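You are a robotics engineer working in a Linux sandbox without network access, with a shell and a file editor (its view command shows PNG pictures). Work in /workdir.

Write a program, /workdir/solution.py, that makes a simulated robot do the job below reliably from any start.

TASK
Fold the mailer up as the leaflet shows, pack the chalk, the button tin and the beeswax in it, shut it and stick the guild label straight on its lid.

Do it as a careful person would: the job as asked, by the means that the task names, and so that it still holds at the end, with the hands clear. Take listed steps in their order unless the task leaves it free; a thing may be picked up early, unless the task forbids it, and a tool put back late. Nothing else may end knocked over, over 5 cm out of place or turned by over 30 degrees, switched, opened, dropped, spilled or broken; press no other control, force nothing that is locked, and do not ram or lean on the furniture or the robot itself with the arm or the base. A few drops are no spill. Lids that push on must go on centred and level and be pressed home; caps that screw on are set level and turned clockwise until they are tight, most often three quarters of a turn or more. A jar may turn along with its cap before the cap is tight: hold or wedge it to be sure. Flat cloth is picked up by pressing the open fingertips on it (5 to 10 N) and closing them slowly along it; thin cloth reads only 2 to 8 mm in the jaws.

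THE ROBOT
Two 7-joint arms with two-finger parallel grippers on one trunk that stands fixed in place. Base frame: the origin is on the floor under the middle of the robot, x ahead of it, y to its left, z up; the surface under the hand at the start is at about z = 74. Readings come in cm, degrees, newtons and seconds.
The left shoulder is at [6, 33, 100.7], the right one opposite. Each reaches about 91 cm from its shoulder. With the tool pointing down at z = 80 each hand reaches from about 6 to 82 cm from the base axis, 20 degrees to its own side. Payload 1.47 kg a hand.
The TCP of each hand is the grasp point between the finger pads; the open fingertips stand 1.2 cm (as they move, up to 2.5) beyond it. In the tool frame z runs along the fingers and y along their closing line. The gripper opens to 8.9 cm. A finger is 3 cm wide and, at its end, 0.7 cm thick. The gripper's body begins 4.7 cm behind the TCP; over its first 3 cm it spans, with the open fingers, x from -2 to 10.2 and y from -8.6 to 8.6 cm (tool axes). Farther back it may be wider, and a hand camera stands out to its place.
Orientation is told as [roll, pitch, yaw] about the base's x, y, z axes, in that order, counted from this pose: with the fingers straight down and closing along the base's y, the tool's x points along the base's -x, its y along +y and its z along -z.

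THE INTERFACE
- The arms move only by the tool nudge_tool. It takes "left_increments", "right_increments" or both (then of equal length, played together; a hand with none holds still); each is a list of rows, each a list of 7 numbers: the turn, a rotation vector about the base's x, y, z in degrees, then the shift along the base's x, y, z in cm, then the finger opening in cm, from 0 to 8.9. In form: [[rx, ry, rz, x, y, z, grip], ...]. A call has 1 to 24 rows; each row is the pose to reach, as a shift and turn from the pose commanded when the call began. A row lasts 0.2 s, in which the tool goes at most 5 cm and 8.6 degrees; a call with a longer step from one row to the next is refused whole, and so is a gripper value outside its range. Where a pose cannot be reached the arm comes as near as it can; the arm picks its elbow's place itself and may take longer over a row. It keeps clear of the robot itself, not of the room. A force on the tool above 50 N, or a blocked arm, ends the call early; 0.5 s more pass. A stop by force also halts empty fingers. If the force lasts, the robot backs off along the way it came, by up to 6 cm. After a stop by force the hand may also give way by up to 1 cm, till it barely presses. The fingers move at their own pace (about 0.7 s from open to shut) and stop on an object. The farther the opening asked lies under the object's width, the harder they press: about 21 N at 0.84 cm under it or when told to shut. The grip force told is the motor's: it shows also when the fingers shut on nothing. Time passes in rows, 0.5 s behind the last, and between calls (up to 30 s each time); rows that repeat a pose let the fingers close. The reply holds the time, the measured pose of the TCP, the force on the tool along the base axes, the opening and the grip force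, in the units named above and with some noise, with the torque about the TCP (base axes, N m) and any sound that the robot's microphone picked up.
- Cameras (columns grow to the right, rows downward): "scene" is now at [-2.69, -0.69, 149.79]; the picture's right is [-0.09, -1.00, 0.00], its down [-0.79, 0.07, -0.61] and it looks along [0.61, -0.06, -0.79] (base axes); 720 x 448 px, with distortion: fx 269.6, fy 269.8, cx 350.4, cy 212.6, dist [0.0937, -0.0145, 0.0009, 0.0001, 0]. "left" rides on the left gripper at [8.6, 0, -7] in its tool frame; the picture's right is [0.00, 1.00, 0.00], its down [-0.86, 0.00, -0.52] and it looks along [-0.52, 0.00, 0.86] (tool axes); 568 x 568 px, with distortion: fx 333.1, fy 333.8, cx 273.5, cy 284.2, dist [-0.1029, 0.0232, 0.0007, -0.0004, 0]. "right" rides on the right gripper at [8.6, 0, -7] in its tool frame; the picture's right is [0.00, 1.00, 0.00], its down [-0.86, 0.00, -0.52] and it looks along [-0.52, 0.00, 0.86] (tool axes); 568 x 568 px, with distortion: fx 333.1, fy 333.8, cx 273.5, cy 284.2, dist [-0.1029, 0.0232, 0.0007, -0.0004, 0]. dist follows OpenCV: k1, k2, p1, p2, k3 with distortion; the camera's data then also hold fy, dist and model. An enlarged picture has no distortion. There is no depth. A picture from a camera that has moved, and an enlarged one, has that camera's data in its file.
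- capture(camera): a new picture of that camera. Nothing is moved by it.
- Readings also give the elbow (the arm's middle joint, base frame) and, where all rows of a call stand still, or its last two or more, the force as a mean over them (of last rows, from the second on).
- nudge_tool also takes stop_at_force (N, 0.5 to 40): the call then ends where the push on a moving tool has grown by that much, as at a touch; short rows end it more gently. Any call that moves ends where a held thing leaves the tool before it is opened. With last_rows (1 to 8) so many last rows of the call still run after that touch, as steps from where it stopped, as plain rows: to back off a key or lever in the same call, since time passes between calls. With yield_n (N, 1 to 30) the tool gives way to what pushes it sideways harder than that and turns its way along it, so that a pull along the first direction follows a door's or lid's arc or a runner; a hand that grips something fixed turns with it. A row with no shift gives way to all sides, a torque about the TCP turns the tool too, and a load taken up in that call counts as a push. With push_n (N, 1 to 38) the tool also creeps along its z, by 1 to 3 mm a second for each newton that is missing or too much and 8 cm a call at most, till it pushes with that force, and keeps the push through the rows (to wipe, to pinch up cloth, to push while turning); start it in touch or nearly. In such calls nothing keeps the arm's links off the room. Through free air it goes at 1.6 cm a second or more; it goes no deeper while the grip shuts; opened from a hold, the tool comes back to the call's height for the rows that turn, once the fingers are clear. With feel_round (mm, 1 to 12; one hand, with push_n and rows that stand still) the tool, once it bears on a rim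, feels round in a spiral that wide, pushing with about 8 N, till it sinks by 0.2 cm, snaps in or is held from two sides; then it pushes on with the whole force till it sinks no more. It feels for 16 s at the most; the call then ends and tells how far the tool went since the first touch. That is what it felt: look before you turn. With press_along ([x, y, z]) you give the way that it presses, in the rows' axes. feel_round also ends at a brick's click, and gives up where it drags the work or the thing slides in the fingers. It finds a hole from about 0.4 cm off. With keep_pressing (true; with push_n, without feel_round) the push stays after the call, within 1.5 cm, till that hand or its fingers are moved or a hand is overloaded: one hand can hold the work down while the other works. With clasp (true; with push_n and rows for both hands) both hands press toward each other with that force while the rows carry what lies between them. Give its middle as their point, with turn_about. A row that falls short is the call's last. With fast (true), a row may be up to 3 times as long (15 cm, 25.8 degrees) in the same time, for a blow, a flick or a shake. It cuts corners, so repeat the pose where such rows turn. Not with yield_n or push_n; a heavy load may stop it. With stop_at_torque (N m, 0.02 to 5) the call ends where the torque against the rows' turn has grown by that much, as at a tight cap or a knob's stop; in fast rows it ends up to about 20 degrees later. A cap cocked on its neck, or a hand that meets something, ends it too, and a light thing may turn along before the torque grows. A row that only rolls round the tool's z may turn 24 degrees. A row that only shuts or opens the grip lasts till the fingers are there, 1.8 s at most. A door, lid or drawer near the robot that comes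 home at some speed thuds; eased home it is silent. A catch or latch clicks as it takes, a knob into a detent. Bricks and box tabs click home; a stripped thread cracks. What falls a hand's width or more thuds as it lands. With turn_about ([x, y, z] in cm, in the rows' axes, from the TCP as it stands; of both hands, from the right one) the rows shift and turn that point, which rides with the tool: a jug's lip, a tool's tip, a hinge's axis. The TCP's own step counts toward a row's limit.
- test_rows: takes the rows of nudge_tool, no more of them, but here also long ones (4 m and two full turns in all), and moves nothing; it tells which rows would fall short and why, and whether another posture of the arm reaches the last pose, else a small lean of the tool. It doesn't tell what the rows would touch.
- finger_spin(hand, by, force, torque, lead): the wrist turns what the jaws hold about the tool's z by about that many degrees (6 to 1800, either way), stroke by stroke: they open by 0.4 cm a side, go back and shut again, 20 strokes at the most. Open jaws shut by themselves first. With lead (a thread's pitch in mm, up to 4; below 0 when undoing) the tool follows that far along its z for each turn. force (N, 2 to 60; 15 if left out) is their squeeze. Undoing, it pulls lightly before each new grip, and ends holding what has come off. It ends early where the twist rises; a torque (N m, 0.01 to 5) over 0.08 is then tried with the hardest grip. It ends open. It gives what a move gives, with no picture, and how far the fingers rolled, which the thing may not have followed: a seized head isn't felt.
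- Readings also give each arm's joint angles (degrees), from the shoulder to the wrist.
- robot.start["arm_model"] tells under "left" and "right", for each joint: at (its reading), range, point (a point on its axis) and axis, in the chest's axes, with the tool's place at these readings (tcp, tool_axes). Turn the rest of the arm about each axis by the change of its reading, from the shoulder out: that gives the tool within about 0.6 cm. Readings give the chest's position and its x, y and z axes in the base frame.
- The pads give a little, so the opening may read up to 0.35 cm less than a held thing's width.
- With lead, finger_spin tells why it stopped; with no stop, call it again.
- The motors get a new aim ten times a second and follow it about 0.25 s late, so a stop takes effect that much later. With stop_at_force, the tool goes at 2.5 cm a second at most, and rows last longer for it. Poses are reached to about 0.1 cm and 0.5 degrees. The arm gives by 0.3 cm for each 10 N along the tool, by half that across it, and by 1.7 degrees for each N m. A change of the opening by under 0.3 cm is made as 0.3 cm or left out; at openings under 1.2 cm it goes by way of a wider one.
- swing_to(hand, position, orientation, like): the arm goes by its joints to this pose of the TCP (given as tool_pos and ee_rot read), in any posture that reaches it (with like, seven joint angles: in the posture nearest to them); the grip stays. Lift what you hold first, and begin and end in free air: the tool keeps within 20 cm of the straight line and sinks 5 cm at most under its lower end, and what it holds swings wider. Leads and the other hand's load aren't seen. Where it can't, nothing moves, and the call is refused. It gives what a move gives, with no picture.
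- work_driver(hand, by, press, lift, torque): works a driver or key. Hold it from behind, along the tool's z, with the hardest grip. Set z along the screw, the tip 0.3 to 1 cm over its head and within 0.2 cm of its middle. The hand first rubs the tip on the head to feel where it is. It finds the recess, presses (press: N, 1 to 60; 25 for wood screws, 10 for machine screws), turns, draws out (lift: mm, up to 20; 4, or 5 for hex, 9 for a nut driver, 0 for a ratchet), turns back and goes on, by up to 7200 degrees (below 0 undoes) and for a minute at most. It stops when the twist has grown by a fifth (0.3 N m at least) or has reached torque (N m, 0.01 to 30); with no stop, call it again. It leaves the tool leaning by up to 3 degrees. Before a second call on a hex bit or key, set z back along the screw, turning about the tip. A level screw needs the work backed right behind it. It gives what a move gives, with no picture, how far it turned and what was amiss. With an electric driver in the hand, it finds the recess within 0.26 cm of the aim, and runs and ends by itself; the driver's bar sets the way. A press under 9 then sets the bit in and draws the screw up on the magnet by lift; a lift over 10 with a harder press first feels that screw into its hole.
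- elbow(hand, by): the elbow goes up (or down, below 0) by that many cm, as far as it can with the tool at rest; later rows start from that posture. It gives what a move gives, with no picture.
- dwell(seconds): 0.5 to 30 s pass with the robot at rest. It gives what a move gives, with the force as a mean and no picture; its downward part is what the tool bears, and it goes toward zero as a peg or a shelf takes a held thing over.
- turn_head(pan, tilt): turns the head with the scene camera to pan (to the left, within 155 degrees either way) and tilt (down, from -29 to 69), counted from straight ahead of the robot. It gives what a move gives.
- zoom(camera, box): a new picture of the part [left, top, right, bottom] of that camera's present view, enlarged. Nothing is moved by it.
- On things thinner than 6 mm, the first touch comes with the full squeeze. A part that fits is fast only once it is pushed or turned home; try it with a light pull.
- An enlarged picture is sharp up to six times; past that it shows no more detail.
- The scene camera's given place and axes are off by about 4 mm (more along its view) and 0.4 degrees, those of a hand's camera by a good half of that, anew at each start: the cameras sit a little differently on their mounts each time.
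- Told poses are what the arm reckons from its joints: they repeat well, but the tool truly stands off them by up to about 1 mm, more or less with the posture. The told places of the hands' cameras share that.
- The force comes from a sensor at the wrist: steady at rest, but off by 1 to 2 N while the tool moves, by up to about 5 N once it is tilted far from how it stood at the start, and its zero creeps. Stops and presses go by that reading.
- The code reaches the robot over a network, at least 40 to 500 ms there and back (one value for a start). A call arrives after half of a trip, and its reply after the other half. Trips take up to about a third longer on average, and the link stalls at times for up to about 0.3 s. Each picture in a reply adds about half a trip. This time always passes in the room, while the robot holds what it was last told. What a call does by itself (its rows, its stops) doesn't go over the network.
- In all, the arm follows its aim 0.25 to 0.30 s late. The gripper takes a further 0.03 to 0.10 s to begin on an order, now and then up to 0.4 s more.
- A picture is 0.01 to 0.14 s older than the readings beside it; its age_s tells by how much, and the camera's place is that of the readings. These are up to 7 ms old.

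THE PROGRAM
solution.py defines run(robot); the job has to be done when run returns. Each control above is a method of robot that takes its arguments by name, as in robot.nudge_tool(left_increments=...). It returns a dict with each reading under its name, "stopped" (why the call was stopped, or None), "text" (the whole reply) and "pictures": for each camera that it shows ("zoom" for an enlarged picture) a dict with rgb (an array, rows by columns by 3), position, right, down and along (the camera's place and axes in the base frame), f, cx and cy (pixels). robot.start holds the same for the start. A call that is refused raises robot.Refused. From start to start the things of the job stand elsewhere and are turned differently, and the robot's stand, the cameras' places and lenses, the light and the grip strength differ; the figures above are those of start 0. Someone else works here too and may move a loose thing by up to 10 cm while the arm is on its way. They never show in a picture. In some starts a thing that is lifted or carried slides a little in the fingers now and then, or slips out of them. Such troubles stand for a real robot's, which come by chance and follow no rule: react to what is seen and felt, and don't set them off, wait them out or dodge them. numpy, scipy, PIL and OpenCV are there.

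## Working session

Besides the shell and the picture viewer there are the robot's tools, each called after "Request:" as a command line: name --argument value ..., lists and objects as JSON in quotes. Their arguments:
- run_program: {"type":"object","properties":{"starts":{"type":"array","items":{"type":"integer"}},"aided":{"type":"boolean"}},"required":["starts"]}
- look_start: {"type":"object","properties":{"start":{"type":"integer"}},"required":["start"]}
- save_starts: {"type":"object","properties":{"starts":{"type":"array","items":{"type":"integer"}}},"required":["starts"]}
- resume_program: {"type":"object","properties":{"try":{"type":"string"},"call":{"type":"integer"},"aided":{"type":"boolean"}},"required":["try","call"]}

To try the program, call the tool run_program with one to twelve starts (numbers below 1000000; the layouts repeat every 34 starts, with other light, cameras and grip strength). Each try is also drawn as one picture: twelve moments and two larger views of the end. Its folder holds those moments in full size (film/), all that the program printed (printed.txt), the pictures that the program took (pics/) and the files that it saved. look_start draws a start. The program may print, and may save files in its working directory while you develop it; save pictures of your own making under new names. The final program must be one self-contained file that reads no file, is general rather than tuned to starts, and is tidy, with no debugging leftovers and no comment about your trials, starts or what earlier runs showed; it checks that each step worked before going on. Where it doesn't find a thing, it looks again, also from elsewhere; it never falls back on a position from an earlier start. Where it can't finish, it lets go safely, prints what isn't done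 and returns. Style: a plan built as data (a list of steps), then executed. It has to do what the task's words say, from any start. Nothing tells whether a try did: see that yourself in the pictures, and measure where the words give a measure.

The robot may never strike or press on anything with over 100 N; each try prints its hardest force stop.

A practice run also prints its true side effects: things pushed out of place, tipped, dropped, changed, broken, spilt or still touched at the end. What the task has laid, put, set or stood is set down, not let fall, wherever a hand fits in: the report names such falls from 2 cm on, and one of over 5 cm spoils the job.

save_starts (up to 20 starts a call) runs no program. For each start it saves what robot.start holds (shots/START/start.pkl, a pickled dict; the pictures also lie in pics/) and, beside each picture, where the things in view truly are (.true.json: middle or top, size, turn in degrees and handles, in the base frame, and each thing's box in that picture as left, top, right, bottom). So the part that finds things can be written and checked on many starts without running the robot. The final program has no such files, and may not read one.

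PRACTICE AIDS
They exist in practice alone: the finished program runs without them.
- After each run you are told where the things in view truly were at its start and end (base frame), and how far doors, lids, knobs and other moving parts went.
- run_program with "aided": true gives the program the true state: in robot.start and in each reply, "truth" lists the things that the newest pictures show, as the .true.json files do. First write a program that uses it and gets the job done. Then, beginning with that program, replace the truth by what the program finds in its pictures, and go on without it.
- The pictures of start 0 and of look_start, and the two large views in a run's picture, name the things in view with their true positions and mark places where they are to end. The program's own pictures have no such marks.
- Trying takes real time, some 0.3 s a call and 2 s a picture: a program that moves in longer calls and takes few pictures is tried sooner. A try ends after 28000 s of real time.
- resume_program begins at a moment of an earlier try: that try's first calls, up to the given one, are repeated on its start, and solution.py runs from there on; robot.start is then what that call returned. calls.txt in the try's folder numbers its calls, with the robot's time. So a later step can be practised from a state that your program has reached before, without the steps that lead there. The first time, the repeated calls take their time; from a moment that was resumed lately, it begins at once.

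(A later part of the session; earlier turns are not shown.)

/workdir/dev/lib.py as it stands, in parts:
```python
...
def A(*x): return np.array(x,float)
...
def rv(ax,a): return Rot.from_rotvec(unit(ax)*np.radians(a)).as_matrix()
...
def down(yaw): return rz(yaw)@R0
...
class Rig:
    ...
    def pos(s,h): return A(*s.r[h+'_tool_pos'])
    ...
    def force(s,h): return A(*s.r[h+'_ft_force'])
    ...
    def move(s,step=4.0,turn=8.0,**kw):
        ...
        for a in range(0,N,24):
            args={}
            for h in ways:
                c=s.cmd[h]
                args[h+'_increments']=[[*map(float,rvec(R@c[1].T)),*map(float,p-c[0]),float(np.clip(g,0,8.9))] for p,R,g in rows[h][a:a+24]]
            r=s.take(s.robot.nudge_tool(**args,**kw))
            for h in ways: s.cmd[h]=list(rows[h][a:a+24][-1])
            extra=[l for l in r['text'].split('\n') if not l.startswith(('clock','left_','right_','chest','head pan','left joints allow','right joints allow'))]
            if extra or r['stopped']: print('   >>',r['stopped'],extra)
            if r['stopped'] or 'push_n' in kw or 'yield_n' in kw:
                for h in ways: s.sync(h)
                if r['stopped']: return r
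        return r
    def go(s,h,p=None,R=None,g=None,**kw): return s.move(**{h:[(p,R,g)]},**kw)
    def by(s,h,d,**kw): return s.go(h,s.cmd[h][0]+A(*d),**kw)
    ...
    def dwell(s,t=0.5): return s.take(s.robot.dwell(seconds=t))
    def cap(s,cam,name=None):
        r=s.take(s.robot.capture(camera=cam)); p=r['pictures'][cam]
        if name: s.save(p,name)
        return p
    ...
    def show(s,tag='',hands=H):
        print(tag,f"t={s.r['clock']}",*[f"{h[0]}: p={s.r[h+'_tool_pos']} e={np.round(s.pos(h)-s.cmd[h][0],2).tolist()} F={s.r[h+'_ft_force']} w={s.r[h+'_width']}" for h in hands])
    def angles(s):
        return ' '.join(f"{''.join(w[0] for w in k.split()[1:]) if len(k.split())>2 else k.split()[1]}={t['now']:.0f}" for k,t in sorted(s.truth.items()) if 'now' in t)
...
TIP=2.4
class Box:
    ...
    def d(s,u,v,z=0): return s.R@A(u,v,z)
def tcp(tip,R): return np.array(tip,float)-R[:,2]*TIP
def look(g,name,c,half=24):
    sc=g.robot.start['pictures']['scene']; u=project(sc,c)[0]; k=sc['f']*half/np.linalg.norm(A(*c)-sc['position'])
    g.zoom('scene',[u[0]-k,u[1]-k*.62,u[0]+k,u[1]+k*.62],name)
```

Request:
run_program --starts '[2]' --aided true

```text
start 2: the program ran to its end; ended at 51 s after 26 calls; force stops 0; side effects: swap box is still touched; picture: runs/005_start2/film.png
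truly, at the start (base frame, cm): mailer middle [52.9, 1.6, 74.1], turned -90.0 degrees; chalk middle [74.9, 25.7, 74.8], turned -118.0 degrees; mailer inside top [53.3, 1.6, 74.3], turned -90.0 degrees; button tin middle [59.6, 41.2, 74.8], turned 105.0 degrees; beeswax middle [65.1, 22.5, 74.8], turned -157.0 degrees; guild label middle [55.4, -39.6, 81.6], turned -74.0 degrees; mailer right inner wall middle [52.7, -17.5, 74.1], turned to -0.0 degrees (shut 90.0, open 0.0); mailer right wall top middle [52.7, -14.2, 74.1], turned to -0.0 degrees (shut 90.0, open 0.0); mailer right outer wall middle [52.8, -10.8, 74.1], turned to -0.0 degrees (shut 90.0, open 0.0); mailer right back ear middle [60.8, -9.7, 74.1], turned to 0.0 degrees (shut 90.0, open 0.0); label feeder middle [60.5, -38.1, 77.7], turned -74.0 degrees; mailer right front ear middle [44.7, -9.6, 74.1], turned to -0.0 degrees (shut 90.0, open 0.0); mailer left inner wall middle [53.0, 20.7, 74.1], turned to -0.0 degrees (shut 90.0, open 0.0); mailer right lid wing middle [69.0, -9.0, 74.1], turned to 0.0 degrees (shut 90.0, open 0.0); mailer left wall top middle [53.0, 17.4, 74.1], turned to -0.0 degrees (shut 90.0, open 0.0); mailer left outer wall middle [53.0, 14.0, 74.1], turned to -0.0 degrees (shut 90.0, open 0.0)
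truly, at the end (base frame, cm): mailer middle [52.9, 0.9, 74.1], turned -90.0 degrees; chalk middle [74.9, 25.7, 74.8], turned -118.0 degrees; mailer inside top [53.3, 0.9, 74.3], turned -90.0 degrees; button tin middle [59.6, 41.2, 74.8], turned 105.0 degrees; beeswax middle [65.1, 22.5, 74.8], turned -157.0 degrees; guild label middle [55.4, -39.6, 81.6], turned -74.0 degrees; mailer front wall middle [44.7, 1.0, 74.2], turned to 0.0 degrees (shut 90.0, open 0.0); mailer back wall middle [61.1, 0.9, 74.1], turned to -0.0 degrees (shut 90.0, open 0.0); mailer right outer wall middle [52.8, -11.5, 74.2], turned to 0.0 degrees (shut 90.0, open 0.0); mailer right front ear middle [44.8, -10.3, 74.2], turned to 0.0 degrees (shut 90.0, open 0.0); mailer right back ear middle [60.9, -10.4, 74.2], turned to 0.0 degrees (shut 90.0, open 0.0); mailer right wall top middle [52.8, -14.9, 74.2], turned to -0.0 degrees (shut 90.0, open 0.0); mailer left inner wall middle [53.0, 20.0, 74.2], turned to -0.0 degrees (shut 90.0, open 0.0); mailer left outer wall middle [53.0, 13.3, 74.2], turned to 0.0 degrees (shut 90.0, open 0.0); mailer right inner wall middle [52.8, -18.2, 74.2], turned to -0.0 degrees (shut 90.0, open 0.0); mailer lid middle [69.2, 0.8, 74.1], turned to -0.0 degrees (shut 90.0, open 0.0)
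truly, parts that move: mailer right inner wall turns from 90 (shut) to 0 (open) degrees: -0 at the start, -0 to -0 on the way, -0 at the end; mailer right wall top turns from 90 (shut) to 0 (open) degrees: -0 at the start, -0 to -0 on the way, -0 at the end; mailer right outer wall turns from 90 (shut) to 0 (open) degrees: -0 at the start, -0 to -0 on the way, 0 at the end; mailer right back ear turns from 90 (shut) to 0 (open) degrees: 0 at the start, 0 to 0 on the way, 0 at the end; mailer right front ear turns from 90 (shut) to 0 (open) degrees: -0 at the start, -0 to -0 on the way, 0 at the end; mailer left inner wall turns from 90 (shut) to 0 (open) degrees: -0 at the start, -0 to -0 on the way, -0 at the end; mailer right lid wing turns from 90 (shut) to 0 (open) degrees: 0 at the start, 0 to 0 on the way, 0 at the end; mailer left wall top turns from 90 (shut) to 0 (open) degrees: -0 at the start, -0 to -0 on the way, 0 at the end
 r: p=[52.86, -2.41, 76.74] e=[-0.01, 0.0, 0.16] F=[0.1, -0.4, 0.6] w=0.0
 t=14.9 l: p=[55.78, 23.64, 76.47] e=[0.06, -0.0, -0.03] F=[0.3, 0.4, 0.0] w=0.0 r: p=[52.87, -2.41, 76.74] e=[0.0, 0.0, 0.16] F=[0.3, -0.2, 0.2] w=0.0
 t=16.4 l: p=[55.78, 23.66, 76.47] e=[0.06, 0.02, -0.03] F=[0.2, 0.2, 0.0] w=0.0 r: p=[52.87, -2.41, 76.74] e=[0.0, 0.0, 0.16] F=[0.1, -0.3, 0.6] w=0.0
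bw=-0 fw=0 lbe=0 liw=-0 low=0 lwt=0 rbe=0 rfe=0 row=0 rwt=-0
3 t=19.3 l: p=[55.78, 23.61, 77.15] e=[0.0, 0.03, 0.0] F=[0.1, -0.1, -0.1] w=0.0 r: p=[52.86, -2.4, 76.74] e=[-0.01, 0.01, 0.16] F=[0.0, -0.3, 0.4] w=0.0
bw=-0 fw=0 lbe=0 liw=-0 low=0 lwt=0 rbe=0 rfe=0 row=0 rwt=-0
6 t=20.7 l: p=[55.86, 23.49, 77.84] e=[0.08, -0.03, 0.02] F=[0.3, 0.1, -0.1] w=0.0 r: p=[52.87, -2.41, 76.74] e=[0.0, 0.0, 0.16] F=[0.3, -0.4, 0.4] w=0.0
bw=-0 fw=0 lbe=0 liw=-0 low=0 lwt=0 rbe=0 rfe=0 row=0 rwt=-0
10 t=22.8 l: p=[55.83, 23.39, 78.71] e=[0.05, 0.02, -0.0] F=[0.2, 0.1, -0.2] w=0.0 r: p=[52.86, -2.41, 76.74] e=[-0.01, 0.0, 0.16] F=[0.1, -0.3, 0.6] w=0.0
bw=-0 fw=0 lbe=0 liw=-0 low=0 lwt=0 rbe=0 rfe=0 row=0 rwt=-0
15 t=24.4 l: p=[55.81, 23.12, 79.78] e=[0.03, 0.01, -0.03] F=[0.0, 0.2, -0.1] w=0.0 r: p=[52.86, -2.41, 76.74] e=[-0.01, 0.0, 0.16] F=[0.2, -0.2, 0.4] w=0.0
bw=0 fw=0 lbe=0 liw=-0 low=0 lwt=0 rbe=0 rfe=0 row=0 rwt=-0
20 t=26.1 l: p=[55.81, 22.72, 80.92] e=[0.04, -0.03, 0.04] F=[0.0, 0.2, -0.1] w=0.0 r: p=[52.87, -2.41, 76.73] e=[0.0, 0.0, 0.15] F=[0.3, -0.2, 0.3] w=0.0
bw=0 fw=0 lbe=0 liw=-0 low=0 lwt=0 rbe=0 rfe=0 row=0 rwt=-0
30 t=28.8 l: p=[55.82, 21.78, 82.9] e=[0.05, 0.02, -0.02] F=[0.2, 0.0, -0.2] w=0.0 r: p=[52.86, -2.41, 76.74] e=[-0.01, 0.0, 0.16] F=[0.1, 0.0, 0.3] w=0.0
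bw=0 fw=0 lbe=0 liw=-0 low=0 lwt=0 rbe=0 rfe=0 row=0 rwt=-0
40 t=30.8 l: p=[55.76, 20.41, 84.74] e=[0.0, -0.02, -0.02] F=[0.1, 0.1, 0.0] w=0.0 r: p=[52.87, -2.41, 76.74] e=[0.0, 0.0, 0.16] F=[0.1, -0.4, 0.6] w=0.0
bw=0 fw=0 lbe=0 liw=-0 low=0 lwt=0 rbe=0 rfe=0 row=0 rwt=-0
50 t=33.5 l: p=[55.75, 18.78, 86.39] e=[0.0, -0.02, 0.04] F=[0.1, 0.1, 0.0] w=0.0 r: p=[52.86, -2.41, 76.74] e=[-0.01, 0.0, 0.16] F=[0.1, 0.0, 0.4] w=0.0
bw=0 fw=0 lbe=0 liw=-0 low=0 lwt=0 rbe=0 rfe=0 row=0 rwt=-0
60 t=35.6 l: p=[55.81, 16.93, 87.67] e=[0.08, 0.01, 0.03] F=[0.0, 0.1, -0.1] w=0.0 r: p=[52.87, -2.41, 76.74] e=[0.0, 0.0, 0.16] F=[0.5, -0.1, 0.4] w=0.0
bw=0 fw=0 lbe=0 liw=-0 low=0 lwt=0 rbe=0 rfe=0 row=0 rwt=-0
bw=-0 fw=0 liw=-0 low=0 lid=0 rbe=0 rfe=0 riw=-0 row=0 rwt=-0
bw=-0 fw=0 liw=-0 low=0 lid=-0 rbe=0 rfe=0 riw=-0 row=0 rwt=-0
```

```bash
cd /workdir; head -12 runs/005_start2/printed.txt | cut -c1-400; dev/sheet 2 600 a00 l00
```

```text
 t=2.3 l: p=[55.83, 25.44, 78.4] e=[-0.01, -0.04, 0.0] F=[0.4, -1.0, 0.1] w=0.0 r: p=[52.84, -2.38, 78.35] e=[-0.0, 0.02, -0.05] F=[0.4, 0.0, -0.1] w=0.0
   >> stopped in row 8 (right hand): the force on the tool changed by as much as was asked; the commanded pose now lies on the row's line, as far along as the tool got ["stopped in row 8 (right hand): the force on the tool changed by as much as was asked; the commanded pose now lies on the row's line, as far along as the tool got"]
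 t=4.9 l: p=[55.78, 25.45, 78.34] e=[-0.06, -0.03, -0.06] F=[0.1, -0.1, 0.1] w=0.0 r: p=[52.87, -2.41, 76.73] e=[0.0, 0.0, 0.0] F=[0.3, 0.0, 0.7] w=0.0
 t=6.1 l: p=[55.78, 25.45, 78.34] e=[-0.06, -0.03, -0.06] F=[0.2, -0.1, 0.0] w=0.0 r: p=[52.87, -2.41, 76.73] e=[0.0, 0.0, 0.15] F=[-0.3, -0.8, 2.6] w=0.0
   >> stopped in row 9 (left hand): the force on the tool changed by as much as was asked; the commanded pose now lies on the row's line, as far along as the tool got ["stopped in row 9 (left hand): the force on the tool changed by as much as was asked; the commanded pose now lies on the row's line, as far along as the tool got"]
 t=8.9 l: p=[55.74, 25.46, 76.45] e=[0.0, 0.0, 0.0] F=[0.1, 0.3, 0.7] w=0.0 r: p=[52.86, -2.41, 76.73] e=[-0.01, 0.0, 0.15] F=[0.2, -0.1, 1.0] w=0.0
 t=10.3 l: p=[55.73, 25.44, 76.45] e=[-0.01, -0.02, 0.0] F=[0.3, 0.0, 0.4] w=0.0 r: p=[52.86, -2.41, 76.74] e=[-0.01, 0.0, 0.16] F=[0.0, -0.2, 0.6] w=0.0
 t=11.5 l: p=[55.73, 25.44, 76.45] e=[0.0, 0.0, -0.05] F=[0.1, 0.0, 0.3] w=0.0 r: p=[52.86, -2.41, 76.74] e=[-0.01, 0.0, 0.16] F=[0.1, -0.4, 0.6] w=0.0
 t=14.9 l: p=[55.78, 23.64, 76.47] e=[0.06, -0.0, -0.03] F=[0.3, 0.4, 0.0] w=0.0 r: p=[52.87, -2.41, 76.74] e=[0.0, 0.0, 0.16] F=[0.3, -0.2, 0.2] w=0.0
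 t=16.4 l: p=[55.78, 23.66, 76.47] e=[0.06, 0.02, -0.03] F=[0.2, 0.2, 0.0] w=0.0 r: p=[52.87, -2.41, 76.74] e=[0.0, 0.0, 0.16] F=[0.1, -0.3, 0.6] w=0.0
bw=-0 fw=0 lbe=0 liw=-0 low=0 lwt=0 rbe=0 rfe=0 row=0 rwt=-0
3 t=19.3 l: p=[55.78, 23.61, 77.15] e=[0.0, 0.03, 0.0] F=[0.1, -0.1, -0.1] w=0.0 r: p=[52.86, -2.4, 76.74] e=[-0.01, 0.01, 0.16] F=[0.0, -0.3, 0.4] w=0.0
/workdir/runs/005_start2 2
```

View /tmp/s.png

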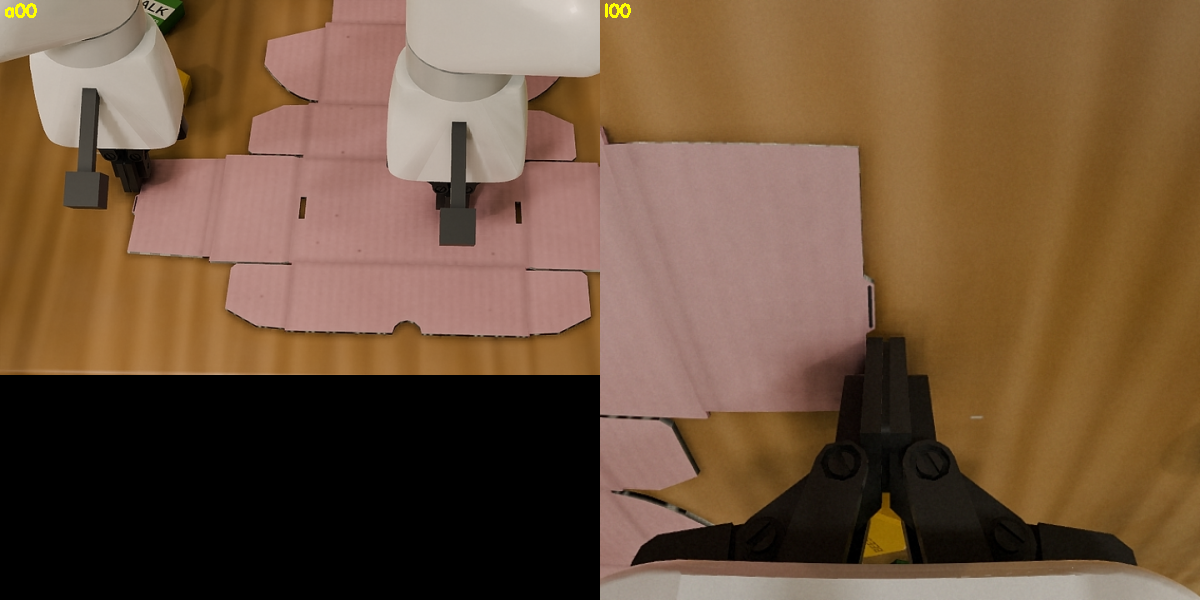

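```bash
cd /workdir; sed -i 's/^TIP=2.4/TIP=2.45/' dev/lib.py
python3 - <<'E'
s=open('/workdir/dev/lib.py').read()
s=s.replace("if extra or r['stopped']: print('   >>',r['stopped'],extra)","extra=[l[:230] for l in extra if l!=r['stopped']]\n            if extra or r['stopped']: print('   >>',(r['stopped'] or '')[:75],*extra)")
s=s.replace("""f"{h[0]}: p={s.r[h+'_tool_pos']} e={np.round(s.pos(h)-s.cmd[h][0],2).tolist()} F={s.r[h+'_ft_force']} w={s.r[h+'_width']}\"""","""f"{h[0]}: p={s.r[h+'_tool_pos']} e={np.linalg.norm(s.pos(h)-s.cmd[h][0]):.2f} F={s.r[h+'_ft_force']} w={s.r[h+'_width']}".replace(', ',' ')""")
open('/workdir/dev/lib.py','w').write(s)
E
cat > dev/e2.py <<'E'
def run(robot):
    g=Rig(robot); B=Box((52.87,1.6),-90.4); D=down(B.yaw+90)
    g.move(left=[(tcp(B(-23.4,2.8,1),D),D,0)],right=[(tcp(B(4,0,1),D),D,0)]); g.show()
    g.move(right=[(None,)]*6,push_n=10,keep_pressing=True); g.show()
    g.by('left',[0,0,-1.5],step=.2,stop_at_force=3); g.show()
    p=g.pos('left'); p[2]+=.04; g.go('left',p); g.show()
    g.by('left',B.d(1.2,0,0),step=.1,stop_at_force=2.5); g.show(); g.dwell(); g.show(); print(g.angles())
    look(g,'a00',B(-8,0,3)); g.cap('left','l00')
    p0=g.pos('left'); L=12.9
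    for i,a in enumerate([3,6,10,15,20,30,40,50,60]):
        r=np.radians(a)
        g.go('left',p0+B.d(L*(1-np.cos(r))+.12+.004*a,0,L*np.sin(r)),step=.5); g.show(a); print(g.angles())
        if a in(6,20,40,60): look(g,f'a{a:02d}',B(-8,0,3))
    g.by('left',B.d(-10,0,0),step=1); look(g,'a99',B(-8,0,3)); print(g.angles()); g.dwell(10); print(g.angles())
    print('.'*1500)
E
dev/mk dev/e2.py
```

```text
ok
```

Request:
run_program --starts '[2]' --aided true

```text
start 2: the program ran to its end; ended at 48 s after 24 calls; force stops 0; side effects: swap box is still touched; picture: runs/006_start2/film.png
truly, at the start (base frame, cm): mailer middle [52.9, 1.6, 74.1], turned -90.0 degrees; chalk middle [74.9, 25.7, 74.8], turned -118.0 degrees; mailer inside top [53.3, 1.6, 74.3], turned -90.0 degrees; button tin middle [59.6, 41.2, 74.8], turned 105.0 degrees; beeswax middle [65.1, 22.5, 74.8], turned -157.0 degrees; guild label middle [55.4, -39.6, 81.6], turned -74.0 degrees; mailer right inner wall middle [52.7, -17.5, 74.1], turned to -0.0 degrees (shut 90.0, open 0.0); mailer right wall top middle [52.7, -14.2, 74.1], turned to -0.0 degrees (shut 90.0, open 0.0); mailer right outer wall middle [52.8, -10.8, 74.1], turned to -0.0 degrees (shut 90.0, open 0.0); mailer right back ear middle [60.8, -9.7, 74.1], turned to 0.0 degrees (shut 90.0, open 0.0); label feeder middle [60.5, -38.1, 77.7], turned -74.0 degrees; mailer right front ear middle [44.7, -9.6, 74.1], turned to -0.0 degrees (shut 90.0, open 0.0); mailer left inner wall middle [53.0, 20.7, 74.1], turned to -0.0 degrees (shut 90.0, open 0.0); mailer right lid wing middle [69.0, -9.0, 74.1], turned to 0.0 degrees (shut 90.0, open 0.0); mailer left wall top middle [53.0, 17.4, 74.1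], turned to -0.0 degrees (shut 90.0, open 0.0); mailer left outer wall middle [53.0, 14.0, 74.1], turned to -0.0 degrees (shut 90.0, open 0.0)
truly, at the end (base frame, cm): mailer middle [52.9, 1.7, 74.1], turned -90.0 degrees; chalk middle [74.9, 25.7, 74.8], turned -118.0 degrees; mailer inside top [53.3, 1.6, 74.3], turned -90.0 degrees; button tin middle [59.6, 41.2, 74.8], turned 105.0 degrees; beeswax middle [65.1, 22.5, 74.8], turned -157.0 degrees; guild label middle [55.4, -39.6, 81.6], turned -74.0 degrees; mailer right outer wall middle [52.8, -10.7, 74.1], turned to 0.0 degrees (shut 90.0, open 0.0); mailer back wall middle [61.1, 1.6, 74.1], turned to 0.0 degrees (shut 90.0, open 0.0); mailer front wall middle [44.8, 1.7, 74.2], turned to 0.0 degrees (shut 90.0, open 0.0); mailer right back ear middle [60.9, -9.7, 74.2], turned to 0.0 degrees (shut 90.0, open 0.0); mailer right front ear middle [44.8, -9.5, 74.2], turned to 0.0 degrees (shut 90.0, open 0.0); mailer right wall top middle [52.8, -14.1, 74.2], turned to -0.0 degrees (shut 90.0, open 0.0); mailer right inner wall middle [52.8, -17.4, 74.2], turned to -0.0 degrees (shut 90.0, open 0.0); mailer left inner wall middle [53.1, 20.7, 74.2], turned to -0.0 degrees (shut 90.0, open 0.0); mailer left outer wall middle [53.0, 14.1, 74.2], turned to 0.1 degrees (shut 90.0, open 0.0); mailer lid middle [69.2, 1.5, 74.2], turned to -0.0 degrees (shut 90.0, open 0.0)
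truly, parts that move: mailer right inner wall turns from 90 (shut) to 0 (open) degrees: -0 at the start, -0 to -0 on the way, -0 at the end; mailer right wall top turns from 90 (shut) to 0 (open) degrees: -0 at the start, -0 to -0 on the way, -0 at the end; mailer right outer wall turns from 90 (shut) to 0 (open) degrees: -0 at the start, -0 to -0 on the way, 0 at the end; mailer right back ear turns from 90 (shut) to 0 (open) degrees: 0 at the start, 0 to 0 on the way, 0 at the end; mailer right front ear turns from 90 (shut) to 0 (open) degrees: -0 at the start, -0 to -0 on the way, 0 at the end; mailer left inner wall turns from 90 (shut) to 0 (open) degrees: -0 at the start, -0 to 7.2 on the way, -0 at the end; mailer right lid wing turns from 90 (shut) to 0 (open) degrees: 0 at the start, 0 to 0 on the way, 0 at the end; mailer left wall top turns from 90 (shut) to 0 (open) degrees: -0 at the start, -0.1 to 7.7 on the way, -0.1 at the end
 e=0.03 F=[0.0 0.1 -0.2] w=0.0 r: p=[52.92 -2.34 76.71] e=0.02 F=[-1.0 -2.7 9.6] w=0.0
bw=0 fw=0 lbe=0 liw=-0 low=0 lwt=-0 rbe=0 rfe=0 row=0 rwt=-0
30 t=25.1 l: p=[55.79 22.41 82.93] e=0.06 F=[0.2 0.1 0.0] w=0.0 r: p=[52.92 -2.33 76.71] e=0.03 F=[-1.1 -2.8 9.6] w=0.0
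bw=0 fw=0 lbe=0 liw=-0 low=0 lwt=-0 rbe=0 rfe=0 row=0 rwt=-0
40 t=27.1 l: p=[55.72 20.99 84.77] e=0.09 F=[-0.1 0.2 0.0] w=0.0 r: p=[52.92 -2.33 76.71] e=0.03 F=[-1.1 -2.9 9.8] w=0.0
bw=0 fw=0 lbe=0 liw=-0 low=0 lwt=-0 rbe=0 rfe=0 row=0 rwt=-0
50 t=29.9 l: p=[55.77 19.41 86.39] e=0.01 F=[-0.1 0.1 -0.1] w=0.0 r: p=[52.92 -2.33 76.71] e=0.03 F=[-0.9 -1.4 9.0] w=0.0
bw=0 fw=0 lbe=0 liw=-0 low=0 lwt=-0 rbe=0 rfe=0 row=0 rwt=-0
60 t=31.9 l: p=[55.69 17.5 87.68] e=0.08 F=[0.1 -0.2 0.0] w=0.0 r: p=[52.93 -2.33 76.71] e=0.04 F=[-1.2 -1.9 9.4] w=0.0
bw=0 fw=0 lbe=0 liw=-0 low=0 lwt=-0 rbe=0 rfe=0 row=0 rwt=-0
bw=0 fw=0 liw=-0 low=0 lid=-0 rbe=0 rfe=0 riw=-0 row=0 rwt=-0
bw=0 fw=0 liw=-0 low=0 lid=-0 rbe=0 rfe=0 riw=-0 row=0 rwt=-0
............................................................................................................................................................................................................................................................................................................................................................................................................................................................................................................................................................................................................................................................................................................................................................................................................................................................................................................................................................................................................................................................................................................................................................................................................................................................................................................................................................................................................................................................................................................................................................
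```

```bash
cd /workdir; grep -v '^\.\.\.' $(ls -d runs/* | tail -1)/printed.txt | cut -c1-300; dev/sheet 3 450 'a*'
```

```text
 t=2.4 l: p=[55.85 24.94 77.51] e=0.07 F=[0.2 -0.3 0.1] w=0.0 r: p=[52.85 -2.35 77.49] e=0.06 F=[0.0 -0.3 0.2] w=0.0
 t=4.6 l: p=[55.78 24.91 77.46] e=0.09 F=[0.2 0.0 0.1] w=0.0 r: p=[52.91 -2.36 76.7] e=0.00 F=[-2.9 -3.4 11.5] w=0.0
   >> stopped in row 8 (left hand): the force on the tool changed by as much as w
 t=7.1 l: p=[55.8 24.95 76.45] e=0.00 F=[-0.1 0.2 0.3] w=0.0 r: p=[52.91 -2.35 76.71] e=0.01 F=[-1.6 -3.1 10.0] w=0.0
 t=8.3 l: p=[55.81 24.96 76.47] e=0.02 F=[0.1 0.0 0.0] w=0.0 r: p=[52.91 -2.35 76.71] e=0.01 F=[-1.5 -3.0 10.0] w=0.0
   >> stopped in row 10 (left hand): the force on the tool changed by as much as 
 t=11.3 l: p=[55.82 24.34 76.53] e=0.00 F=[0.7 0.9 0.2] w=0.0 r: p=[52.91 -2.34 76.71] e=0.02 F=[-1.4 -3.0 9.9] w=0.0
 t=12.8 l: p=[55.81 24.34 76.52] e=0.01 F=[0.5 0.7 0.1] w=0.0 r: p=[52.91 -2.34 76.71] e=0.02 F=[-1.4 -3.1 9.8] w=0.0
bw=0 fw=0 lbe=0 liw=-0 low=0 lwt=-0 rbe=0 rfe=0 row=0 rwt=-0
3 t=15.6 l: p=[55.8 24.28 77.15] e=0.10 F=[0.1 2.6 -0.1] w=0.0 r: p=[52.92 -2.34 76.71] e=0.02 F=[-1.4 -3.1 9.8] w=0.0
bw=0 fw=0 lbe=0 liw=1 low=2 lwt=1 rbe=0 rfe=0 row=0 rwt=-0
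6 t=17.0 l: p=[55.8 24.19 77.86] e=0.07 F=[0.4 2.3 0.0] w=0.0 r: p=[52.92 -2.34 76.71] e=0.02 F=[-1.5 -3.0 9.8] w=0.0
bw=0 fw=0 lbe=0 liw=3 low=3 lwt=3 rbe=0 rfe=0 row=0 rwt=-0
10 t=19.2 l: p=[55.8 24.05 78.71] e=0.08 F=[0.3 2.1 -0.1] w=0.0 r: p=[52.92 -2.34 76.71] e=0.02 F=[-1.3 -2.8 9.8] w=0.0
bw=0 fw=0 lbe=0 liw=5 low=5 lwt=5 rbe=0 rfe=0 row=0 rwt=-0
15 t=20.8 l: p=[55.77 23.71 79.81] e=0.06 F=[0.6 1.9 -0.1] w=0.0 r: p=[52.92 -2.34 76.71] e=0.02 F=[-1.3 -2.8 9.8] w=0.0
bw=0 fw=0 lbe=0 liw=7 low=8 lwt=8 rbe=0 rfe=0 row=0 rwt=-0
20 t=22.4 l: p=[55.83 23.37 80.93] e=0.03 F=[0.0 0.1 -0.2] w=0.0 r: p=[52.92 -2.34 76.71] e=0.02 F=[-1.0 -2.7 9.6] w=0.0
bw=0 fw=0 lbe=0 liw=-0 low=0 lwt=-0 rbe=0 rfe=0 row=0 rwt=-0
30 t=25.1 l: p=[55.79 22.41 82.93] e=0.06 F=[0.2 0.1 0.0] w=0.0 r: p=[52.92 -2.33 76.71] e=0.03 F=[-1.1 -2.8 9.6] w=0.0
bw=0 fw=0 lbe=0 liw=-0 low=0 lwt=-0 rbe=0 rfe=0 row=0 rwt=-0
40 t=27.1 l: p=[55.72 20.99 84.77] e=0.09 F=[-0.1 0.2 0.0] w=0.0 r: p=[52.92 -2.33 76.71] e=0.03 F=[-1.1 -2.9 9.8] w=0.0
bw=0 fw=0 lbe=0 liw=-0 low=0 lwt=-0 rbe=0 rfe=0 row=0 rwt=-0
50 t=29.9 l: p=[55.77 19.41 86.39] e=0.01 F=[-0.1 0.1 -0.1] w=0.0 r: p=[52.92 -2.33 76.71] e=0.03 F=[-0.9 -1.4 9.0] w=0.0
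bw=0 fw=0 lbe=0 liw=-0 low=0 lwt=-0 rbe=0 rfe=0 row=0 rwt=-0
60 t=31.9 l: p=[55.69 17.5 87.68] e=0.08 F=[0.1 -0.2 0.0] w=0.0 r: p=[52.93 -2.33 76.71] e=0.04 F=[-1.2 -1.9 9.4] w=0.0
bw=0 fw=0 lbe=0 liw=-0 low=0 lwt=-0 rbe=0 rfe=0 row=0 rwt=-0
bw=0 fw=0 liw=-0 low=0 lid=-0 rbe=0 rfe=0 riw=-0 row=0 rwt=-0
bw=0 fw=0 liw=-0 low=0 lid=-0 rbe=0 rfe=0 riw=-0 row=0 rwt=-0
/workdir/runs/006_start2 6
```

View /tmp/s.png

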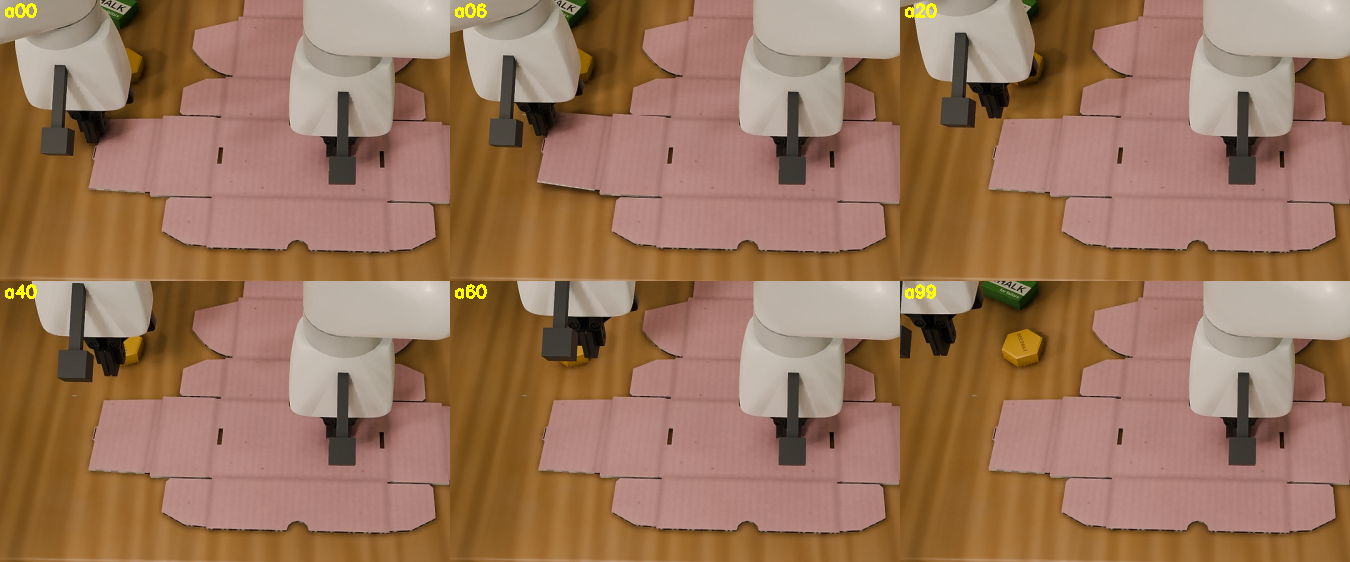

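```bash
cd /workdir; cat >> dev/lib.py <<'E'
def lean(D,toward,a):
    "tool D tilted by a so that its tip points along the level direction toward"
    return rv(np.cross([0,0,-1],toward),a)@D
def at(point,R,off): return np.array(point,float)-R@A(*off)
E
cat > dev/e2.py <<'E'
def run(robot):
    g=Rig(robot); B=Box((52.87,1.6),-90.4); D=down(B.yaw+90)
    g.move(left=[(tcp(B(-23.4,2.8,1),D),D,0)],right=[(tcp(B(6,0,1),D),D,0)])
    g.move(right=[(None,)]*6,push_n=10,keep_pressing=True)
    g.by('left',[0,0,-1.5],step=.2,stop_at_force=3)
    p=g.pos('left'); p[2]+=.02; g.go('left',p)
    g.by('left',B.d(1.2,0,0),step=.1,stop_at_force=2.5); g.show()
    def P(u,z,t):
        R=lean(D,B.d(1,0),t); return (at(B(u,2.8,z),R,(0,-.65,TIP)),R)
    def mv(tag,*w,step=1):
        g.move(left=[P(*x) for x in w],step=step,turn=5); print(tag,g.force('left'),g.angles())
    mv('lift',(-21.9,.1,0),(-21.8,.8,5),(-21.5,2,15),(-20.9,3.2,28),(-19.8,4.4,40)); look(g,'a0',B(-8,0,3))
    mv('in',(-18,5,45)); mv('in',(-16,5,45)); look(g,'a1',B(-8,0,3))
    mv('in',(-14.5,4.5,45)); mv('in',(-13,4.3,45)); look(g,'a2',B(-8,0,3))
    for a in (60,75,90,105,120,135):
        r=np.radians(a); t=45
        mv(a,(-9.3-5*np.cos(r)-.15*np.sin(r),.15+5*np.sin(r)-.15*np.cos(r),t))
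        if a in(90,135): look(g,f'b{a}',B(-8,0,3))
        mv('  back',(-14,4.5,45),(-15.5,2.5,45))
        mv('  ',(-14,3.5,45))
    mv('  back',(-14,4.5,45),(-15.5,2.5,45)); look(g,'c',B(-8,0,3))
    for i in range(3): g.dwell(10); print(g.angles())
    print(' '*1500)
E
dev/mk dev/e2.py
```

```text
ok
```

Request:
run_program --starts '[2]' --aided true

```text
start 2: the program ran to its end; ended at 97 s after 38 calls; force stops 0; side effects: swap box is still touched; picture: runs/007_start2/film.png
truly, at the start (base frame, cm): mailer middle [52.9, 1.6, 74.1], turned -90.0 degrees; chalk middle [74.9, 25.7, 74.8], turned -118.0 degrees; mailer inside top [53.3, 1.6, 74.3], turned -90.0 degrees; button tin middle [59.6, 41.2, 74.8], turned 105.0 degrees; beeswax middle [65.1, 22.5, 74.8], turned -157.0 degrees; guild label middle [55.4, -39.6, 81.6], turned -74.0 degrees; mailer right inner wall middle [52.7, -17.5, 74.1], turned to -0.0 degrees (shut 90.0, open 0.0); mailer right wall top middle [52.7, -14.2, 74.1], turned to -0.0 degrees (shut 90.0, open 0.0); mailer right outer wall middle [52.8, -10.8, 74.1], turned to -0.0 degrees (shut 90.0, open 0.0); mailer right back ear middle [60.8, -9.7, 74.1], turned to 0.0 degrees (shut 90.0, open 0.0); label feeder middle [60.5, -38.1, 77.7], turned -74.0 degrees; mailer right front ear middle [44.7, -9.6, 74.1], turned to -0.0 degrees (shut 90.0, open 0.0); mailer left inner wall middle [53.0, 20.7, 74.1], turned to -0.0 degrees (shut 90.0, open 0.0); mailer right lid wing middle [69.0, -9.0, 74.1], turned to 0.0 degrees (shut 90.0, open 0.0); mailer left wall top middle [53.0, 17.4, 74.1], turned to -0.0 degrees (shut 90.0, open 0.0); mailer left outer wall middle [53.0, 14.0, 74.1], turned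 to -0.0 degrees (shut 90.0, open 0.0)
truly, at the end (base frame, cm): mailer middle [53.0, 1.4, 74.1], turned -91.0 degrees; chalk middle [74.9, 25.7, 74.8], turned -118.0 degrees; mailer inside top [53.4, 1.4, 74.3], turned -91.0 degrees; button tin middle [59.6, 41.2, 74.8], turned 105.0 degrees; beeswax middle [65.1, 22.5, 74.8], turned -157.0 degrees; guild label middle [55.4, -39.6, 81.6], turned -74.0 degrees; mailer left inner wall middle [53.4, 20.4, 74.8], turned to 7.8 degrees (shut 90.0, open 0.0); mailer left wall top middle [53.3, 17.2, 74.2], turned to 4.1 degrees (shut 90.0, open 0.0); mailer left outer wall middle [53.3, 13.8, 74.2], turned to 0.1 degrees (shut 90.0, open 0.0); mailer right outer wall middle [52.8, -11.0, 74.2], turned to 0.2 degrees (shut 90.0, open 0.0); mailer left back ear middle [61.3, 12.5, 74.2], turned to 0.0 degrees (shut 90.0, open 0.0); mailer right back ear middle [60.9, -10.0, 74.2], turned to 0.0 degrees (shut 90.0, open 0.0); mailer right front ear middle [44.8, -9.7, 74.2], turned to 0.0 degrees (shut 90.0, open 0.0); mailer back wall middle [61.3, 1.3, 74.1], turned to 0.0 degrees (shut 90.0, open 0.0); mailer front wall middle [44.9, 1.6, 74.2], turned to 0.2 degrees (shut 90.0, open 0.0); mailer right wall top middle [52.8, -14.4, 74.2], turned to -0.0 degrees (shut 90.0, open 0.0)
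truly, parts that move: mailer right inner wall turns from 90 (shut) to 0 (open) degrees: -0 at the start, -0 to -0 on the way, -0 at the end; mailer right wall top turns from 90 (shut) to 0 (open) degrees: -0 at the start, -0 to -0 on the way, -0 at the end; mailer right outer wall turns from 90 (shut) to 0 (open) degrees: -0 at the start, -0 to 0.2 on the way, 0.2 at the end; mailer right back ear turns from 90 (shut) to 0 (open) degrees: 0 at the start, 0 to 0 on the way, 0 at the end; mailer right front ear turns from 90 (shut) to 0 (open) degrees: -0 at the start, -0 to -0 on the way, 0 at the end; mailer left inner wall turns from 90 (shut) to 0 (open) degrees: -0 at the start, -0 to 26.3 on the way, 7.8 at the end; mailer right lid wing turns from 90 (shut) to 0 (open) degrees: 0 at the start, 0 to 0 on the way, 0 at the end; mailer left wall top turns from 90 (shut) to 0 (open) degrees: -0 at the start, -0 to 19.3 on the way, 4.1 at the end
=0 row=0 rwt=-0
105 [ 0.4  0.2 -0.2] bw=0 fw=0 lbe=0 liw=8 low=0 lwt=4 rbe=0 rfe=0 row=0 rwt=-0
  back [ 0.3  0.  -0.1] bw=0 fw=0 lbe=0 liw=8 low=0 lwt=4 rbe=0 rfe=0 row=0 rwt=-0
   [ 0.2  0.1 -0.2] bw=0 fw=0 lbe=0 liw=8 low=0 lwt=4 rbe=0 rfe=0 row=0 rwt=-0
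120 [ 0.3  0.2 -0.2] bw=0 fw=0 lbe=0 liw=8 low=0 lwt=4 rbe=0 rfe=0 row=0 rwt=-0
  back [ 0.1 -0.1  0.1] bw=0 fw=0 lbe=0 liw=8 low=0 lwt=4 rbe=0 rfe=0 row=0 rwt=-0
   [ 0.3  0.1 -0.1] bw=0 fw=0 lbe=0 liw=8 low=0 lwt=4 rbe=0 rfe=0 row=0 rwt=-0
135 [0.2 0.  0. ] bw=0 fw=0 lbe=0 liw=8 low=0 lwt=4 rbe=0 rfe=0 row=0 rwt=-0
  back [ 0.1 -0.1  0.1] bw=0 fw=0 lbe=0 liw=8 low=0 lwt=4 rbe=0 rfe=0 row=0 rwt=-0
   [ 0.1  0.2 -0.1] bw=0 fw=0 lbe=0 liw=8 low=0 lwt=4 rbe=0 rfe=0 row=0 rwt=-0
  back [ 0.2 -0.1  0. ] bw=0 fw=0 lbe=0 liw=8 low=0 lwt=4 rbe=0 rfe=0 row=0 rwt=-0
bw=0 fw=0 lbe=0 liw=8 low=0 lwt=4 rbe=0 rfe=0 row=0 rwt=-0
bw=0 fw=0 lbe=0 liw=8 low=0 lwt=4 rbe=0 rfe=0 row=0 rwt=-0
bw=0 fw=0 lbe=0 liw=8 low=0 lwt=4 rbe=0 rfe=0 row=0 rwt=-0
```

```bash
cd /workdir; cat > dev/pr <<'E'
#!/bin/bash
cd /workdir; d=$(ls -d runs/${1}* | tail -1); grep -v '^ *$' $d/printed.txt | cut -c1-${2:-260}
E
chmod +x dev/pr; dev/pr; dev/sheet 3 450 '[abc]*'
```

```text
   >> stopped in row 7 (left hand): the force on the tool changed by as much as w
   >> stopped in row 10 (left hand): the force on the tool changed by as much as 
 t=11.2 l: p=[55.78 24.32 76.52] e=0.00 F=[0.4 1.3 -0.1] w=0.0 r: p=[52.86 -4.34 76.72] e=0.02 F=[-1.5 -3.2 10.1] w=0.0
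lift [-0.7  4.3  1.9] bw=0 fw=0 liw=26 low=-0 lwt=19 rbe=0 rfe=0 riw=-0 row=0 rwt=-0
in [ 0.2  0.  -0.1] bw=0 fw=0 lbe=0 liw=8 low=0 lwt=4 rbe=0 rfe=0 row=0 rwt=-0
in [ 0.5 -0.1  0.1] bw=0 fw=0 lbe=0 liw=8 low=0 lwt=4 rbe=0 rfe=0 row=0 rwt=-0
in [0.3 0.  0. ] bw=0 fw=0 lbe=0 liw=8 low=0 lwt=4 rbe=0 rfe=0 row=0 rwt=-0
in [ 0.2  0.1 -0.2] bw=0 fw=0 lbe=0 liw=8 low=0 lwt=4 rbe=0 rfe=0 row=0 rwt=-0
60 [0.2 0.1 0. ] bw=0 fw=0 lbe=0 liw=8 low=0 lwt=4 rbe=0 rfe=0 row=0 rwt=-0
  back [ 0.3  0.  -0.2] bw=0 fw=0 lbe=0 liw=8 low=0 lwt=4 rbe=0 rfe=0 row=0 rwt=-0
   [ 0.2  0.  -0.2] bw=0 fw=0 lbe=0 liw=8 low=0 lwt=4 rbe=0 rfe=0 row=0 rwt=-0
75 [ 0.1  0.  -0.3] bw=0 fw=0 lbe=0 liw=8 low=0 lwt=4 rbe=0 rfe=0 row=0 rwt=-0
  back [ 0.3  0.1 -0.2] bw=0 fw=0 lbe=0 liw=8 low=0 lwt=4 rbe=0 rfe=0 row=0 rwt=-0
   [ 0.2 -0.2  0. ] bw=0 fw=0 lbe=0 liw=8 low=0 lwt=4 rbe=0 rfe=0 row=0 rwt=-0
90 [ 0.1 -0.3 -0.1] bw=0 fw=0 lbe=0 liw=8 low=0 lwt=4 rbe=0 rfe=0 row=0 rwt=-0
  back [ 0.1 -0.1 -0.1] bw=0 fw=0 lbe=0 liw=8 low=0 lwt=4 rbe=0 rfe=0 row=0 rwt=-0
   [ 0.   0.2 -0.3] bw=0 fw=0 lbe=0 liw=8 low=0 lwt=4 rbe=0 rfe=0 row=0 rwt=-0
105 [ 0.4  0.2 -0.2] bw=0 fw=0 lbe=0 liw=8 low=0 lwt=4 rbe=0 rfe=0 row=0 rwt=-0
  back [ 0.3  0.  -0.1] bw=0 fw=0 lbe=0 liw=8 low=0 lwt=4 rbe=0 rfe=0 row=0 rwt=-0
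   [ 0.2  0.1 -0.2] bw=0 fw=0 lbe=0 liw=8 low=0 lwt=4 rbe=0 rfe=0 row=0 rwt=-0
120 [ 0.3  0.2 -0.2] bw=0 fw=0 lbe=0 liw=8 low=0 lwt=4 rbe=0 rfe=0 row=0 rwt=-0
  back [ 0.1 -0.1  0.1] bw=0 fw=0 lbe=0 liw=8 low=0 lwt=4 rbe=0 rfe=0 row=0 rwt=-0
   [ 0.3  0.1 -0.1] bw=0 fw=0 lbe=0 liw=8 low=0 lwt=4 rbe=0 rfe=0 row=0 rwt=-0
135 [0.2 0.  0. ] bw=0 fw=0 lbe=0 liw=8 low=0 lwt=4 rbe=0 rfe=0 row=0 rwt=-0
  back [ 0.1 -0.1  0.1] bw=0 fw=0 lbe=0 liw=8 low=0 lwt=4 rbe=0 rfe=0 row=0 rwt=-0
   [ 0.1  0.2 -0.1] bw=0 fw=0 lbe=0 liw=8 low=0 lwt=4 rbe=0 rfe=0 row=0 rwt=-0
  back [ 0.2 -0.1  0. ] bw=0 fw=0 lbe=0 liw=8 low=0 lwt=4 rbe=0 rfe=0 row=0 rwt=-0
bw=0 fw=0 lbe=0 liw=8 low=0 lwt=4 rbe=0 rfe=0 row=0 rwt=-0
bw=0 fw=0 lbe=0 liw=8 low=0 lwt=4 rbe=0 rfe=0 row=0 rwt=-0
bw=0 fw=0 lbe=0 liw=8 low=0 lwt=4 rbe=0 rfe=0 row=0 rwt=-0
/workdir/runs/007_start2 6
```

View /tmp/s.png

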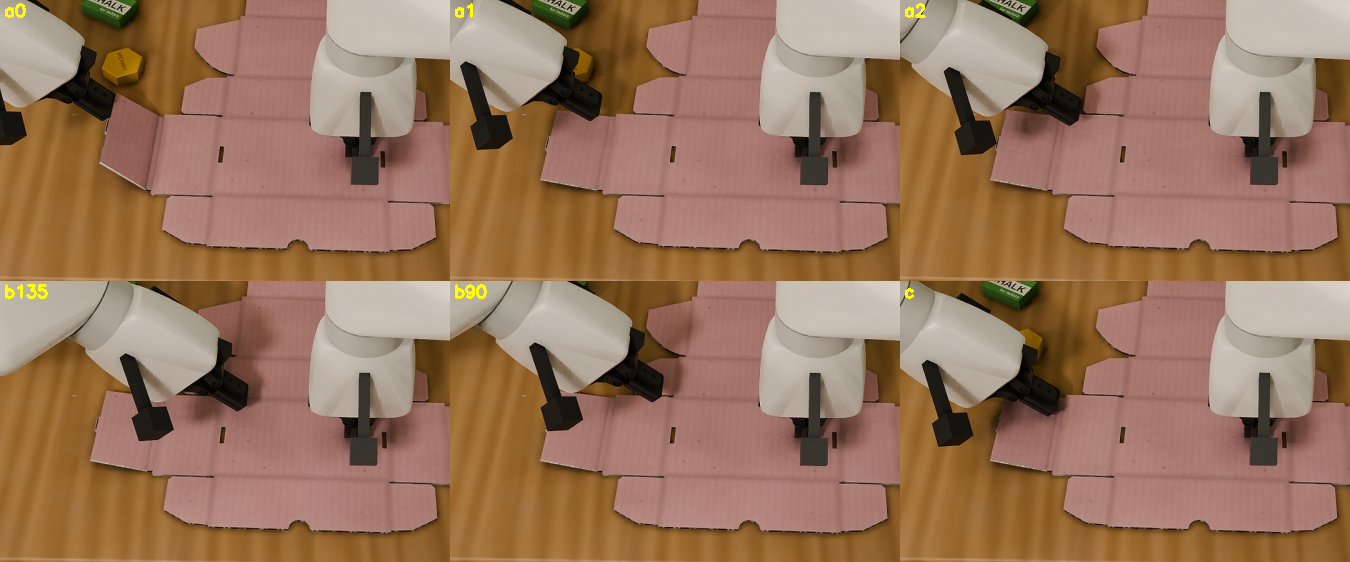

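```bash
cd /workdir; cat > dev/e2.py <<'E'
def run(robot):
    g=Rig(robot); B=Box((52.87,1.6),-90.4); D=down(B.yaw+90); L=down(B.yaw)
    RR=lean(D,B.d(-1,0),20)
    g.move(left=[(tcp(B(-5,-13,10),L),L,0),(tcp(B(-4,-12.8,1),L),L,0)],right=[(tcp(B(7,2.5,10),RR),RR,0),(tcp(B(7,2.5,1.2),RR),RR,0)])
    g.move(right=[(None,)]*6,push_n=10,keep_pressing=True)
    g.by('left',[0,0,-1.5],step=.2,stop_at_force=3)
    g.by('left',B.d(0,1.5,0),step=.1,stop_at_force=2.5); g.show(); print(B.R.T@(g.pos('left')-B.c))
    g.cap('scene')
    def P(v,z,t):
        R=lean(L,B.d(0,1),t); return (at(B(-4,v,z),R,(0,.65,TIP)),R)
    def mv(tag,*w,step=1,pr=1):
        g.move(left=[P(*x) for x in w],step=step,turn=5)
        if pr: print(tag,B.R.T@g.force('left').round(1),g.truth.get('mailer front wall',{}).get('now'))
    v0=(B.R.T@(g.pos('left')-B.c))[1]+.65; Lw=-5.15-v0; print(Lw)
    def arc(a,r,t,pre=0.):
        a=np.radians(a); return (-5.15-r*np.cos(a)-.14*np.sin(a)+pre,.14+r*np.sin(a)-.14*np.cos(a),t)
    for a in (0,5,10,15,20,30,40,50,60): mv(a,arc(a,Lw,0,.15+.004*a))
    look(g,'a0',B(0,-3,3),18)
    mv('rel',(-13,5,0),(-13,1.5,30))
    for a in (70,80,90,100,110,120,135,150):
        w=[arc(b,4.5,45 if b<100 else 60) for b in range(40,a+1,5)]
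        mv(a,*w); 
        if a in(90,135): look(g,f'b{a}',B(0,-3,3),18)
        mv('   rel',*w[::-1],(-11,2,45))
    look(g,'c',B(0,-3,3),18)
    for i in range(3): g.dwell(10); print(g.angles())
    print(' '*1500)
E
dev/mk dev/e2.py
```

```text
ok
```

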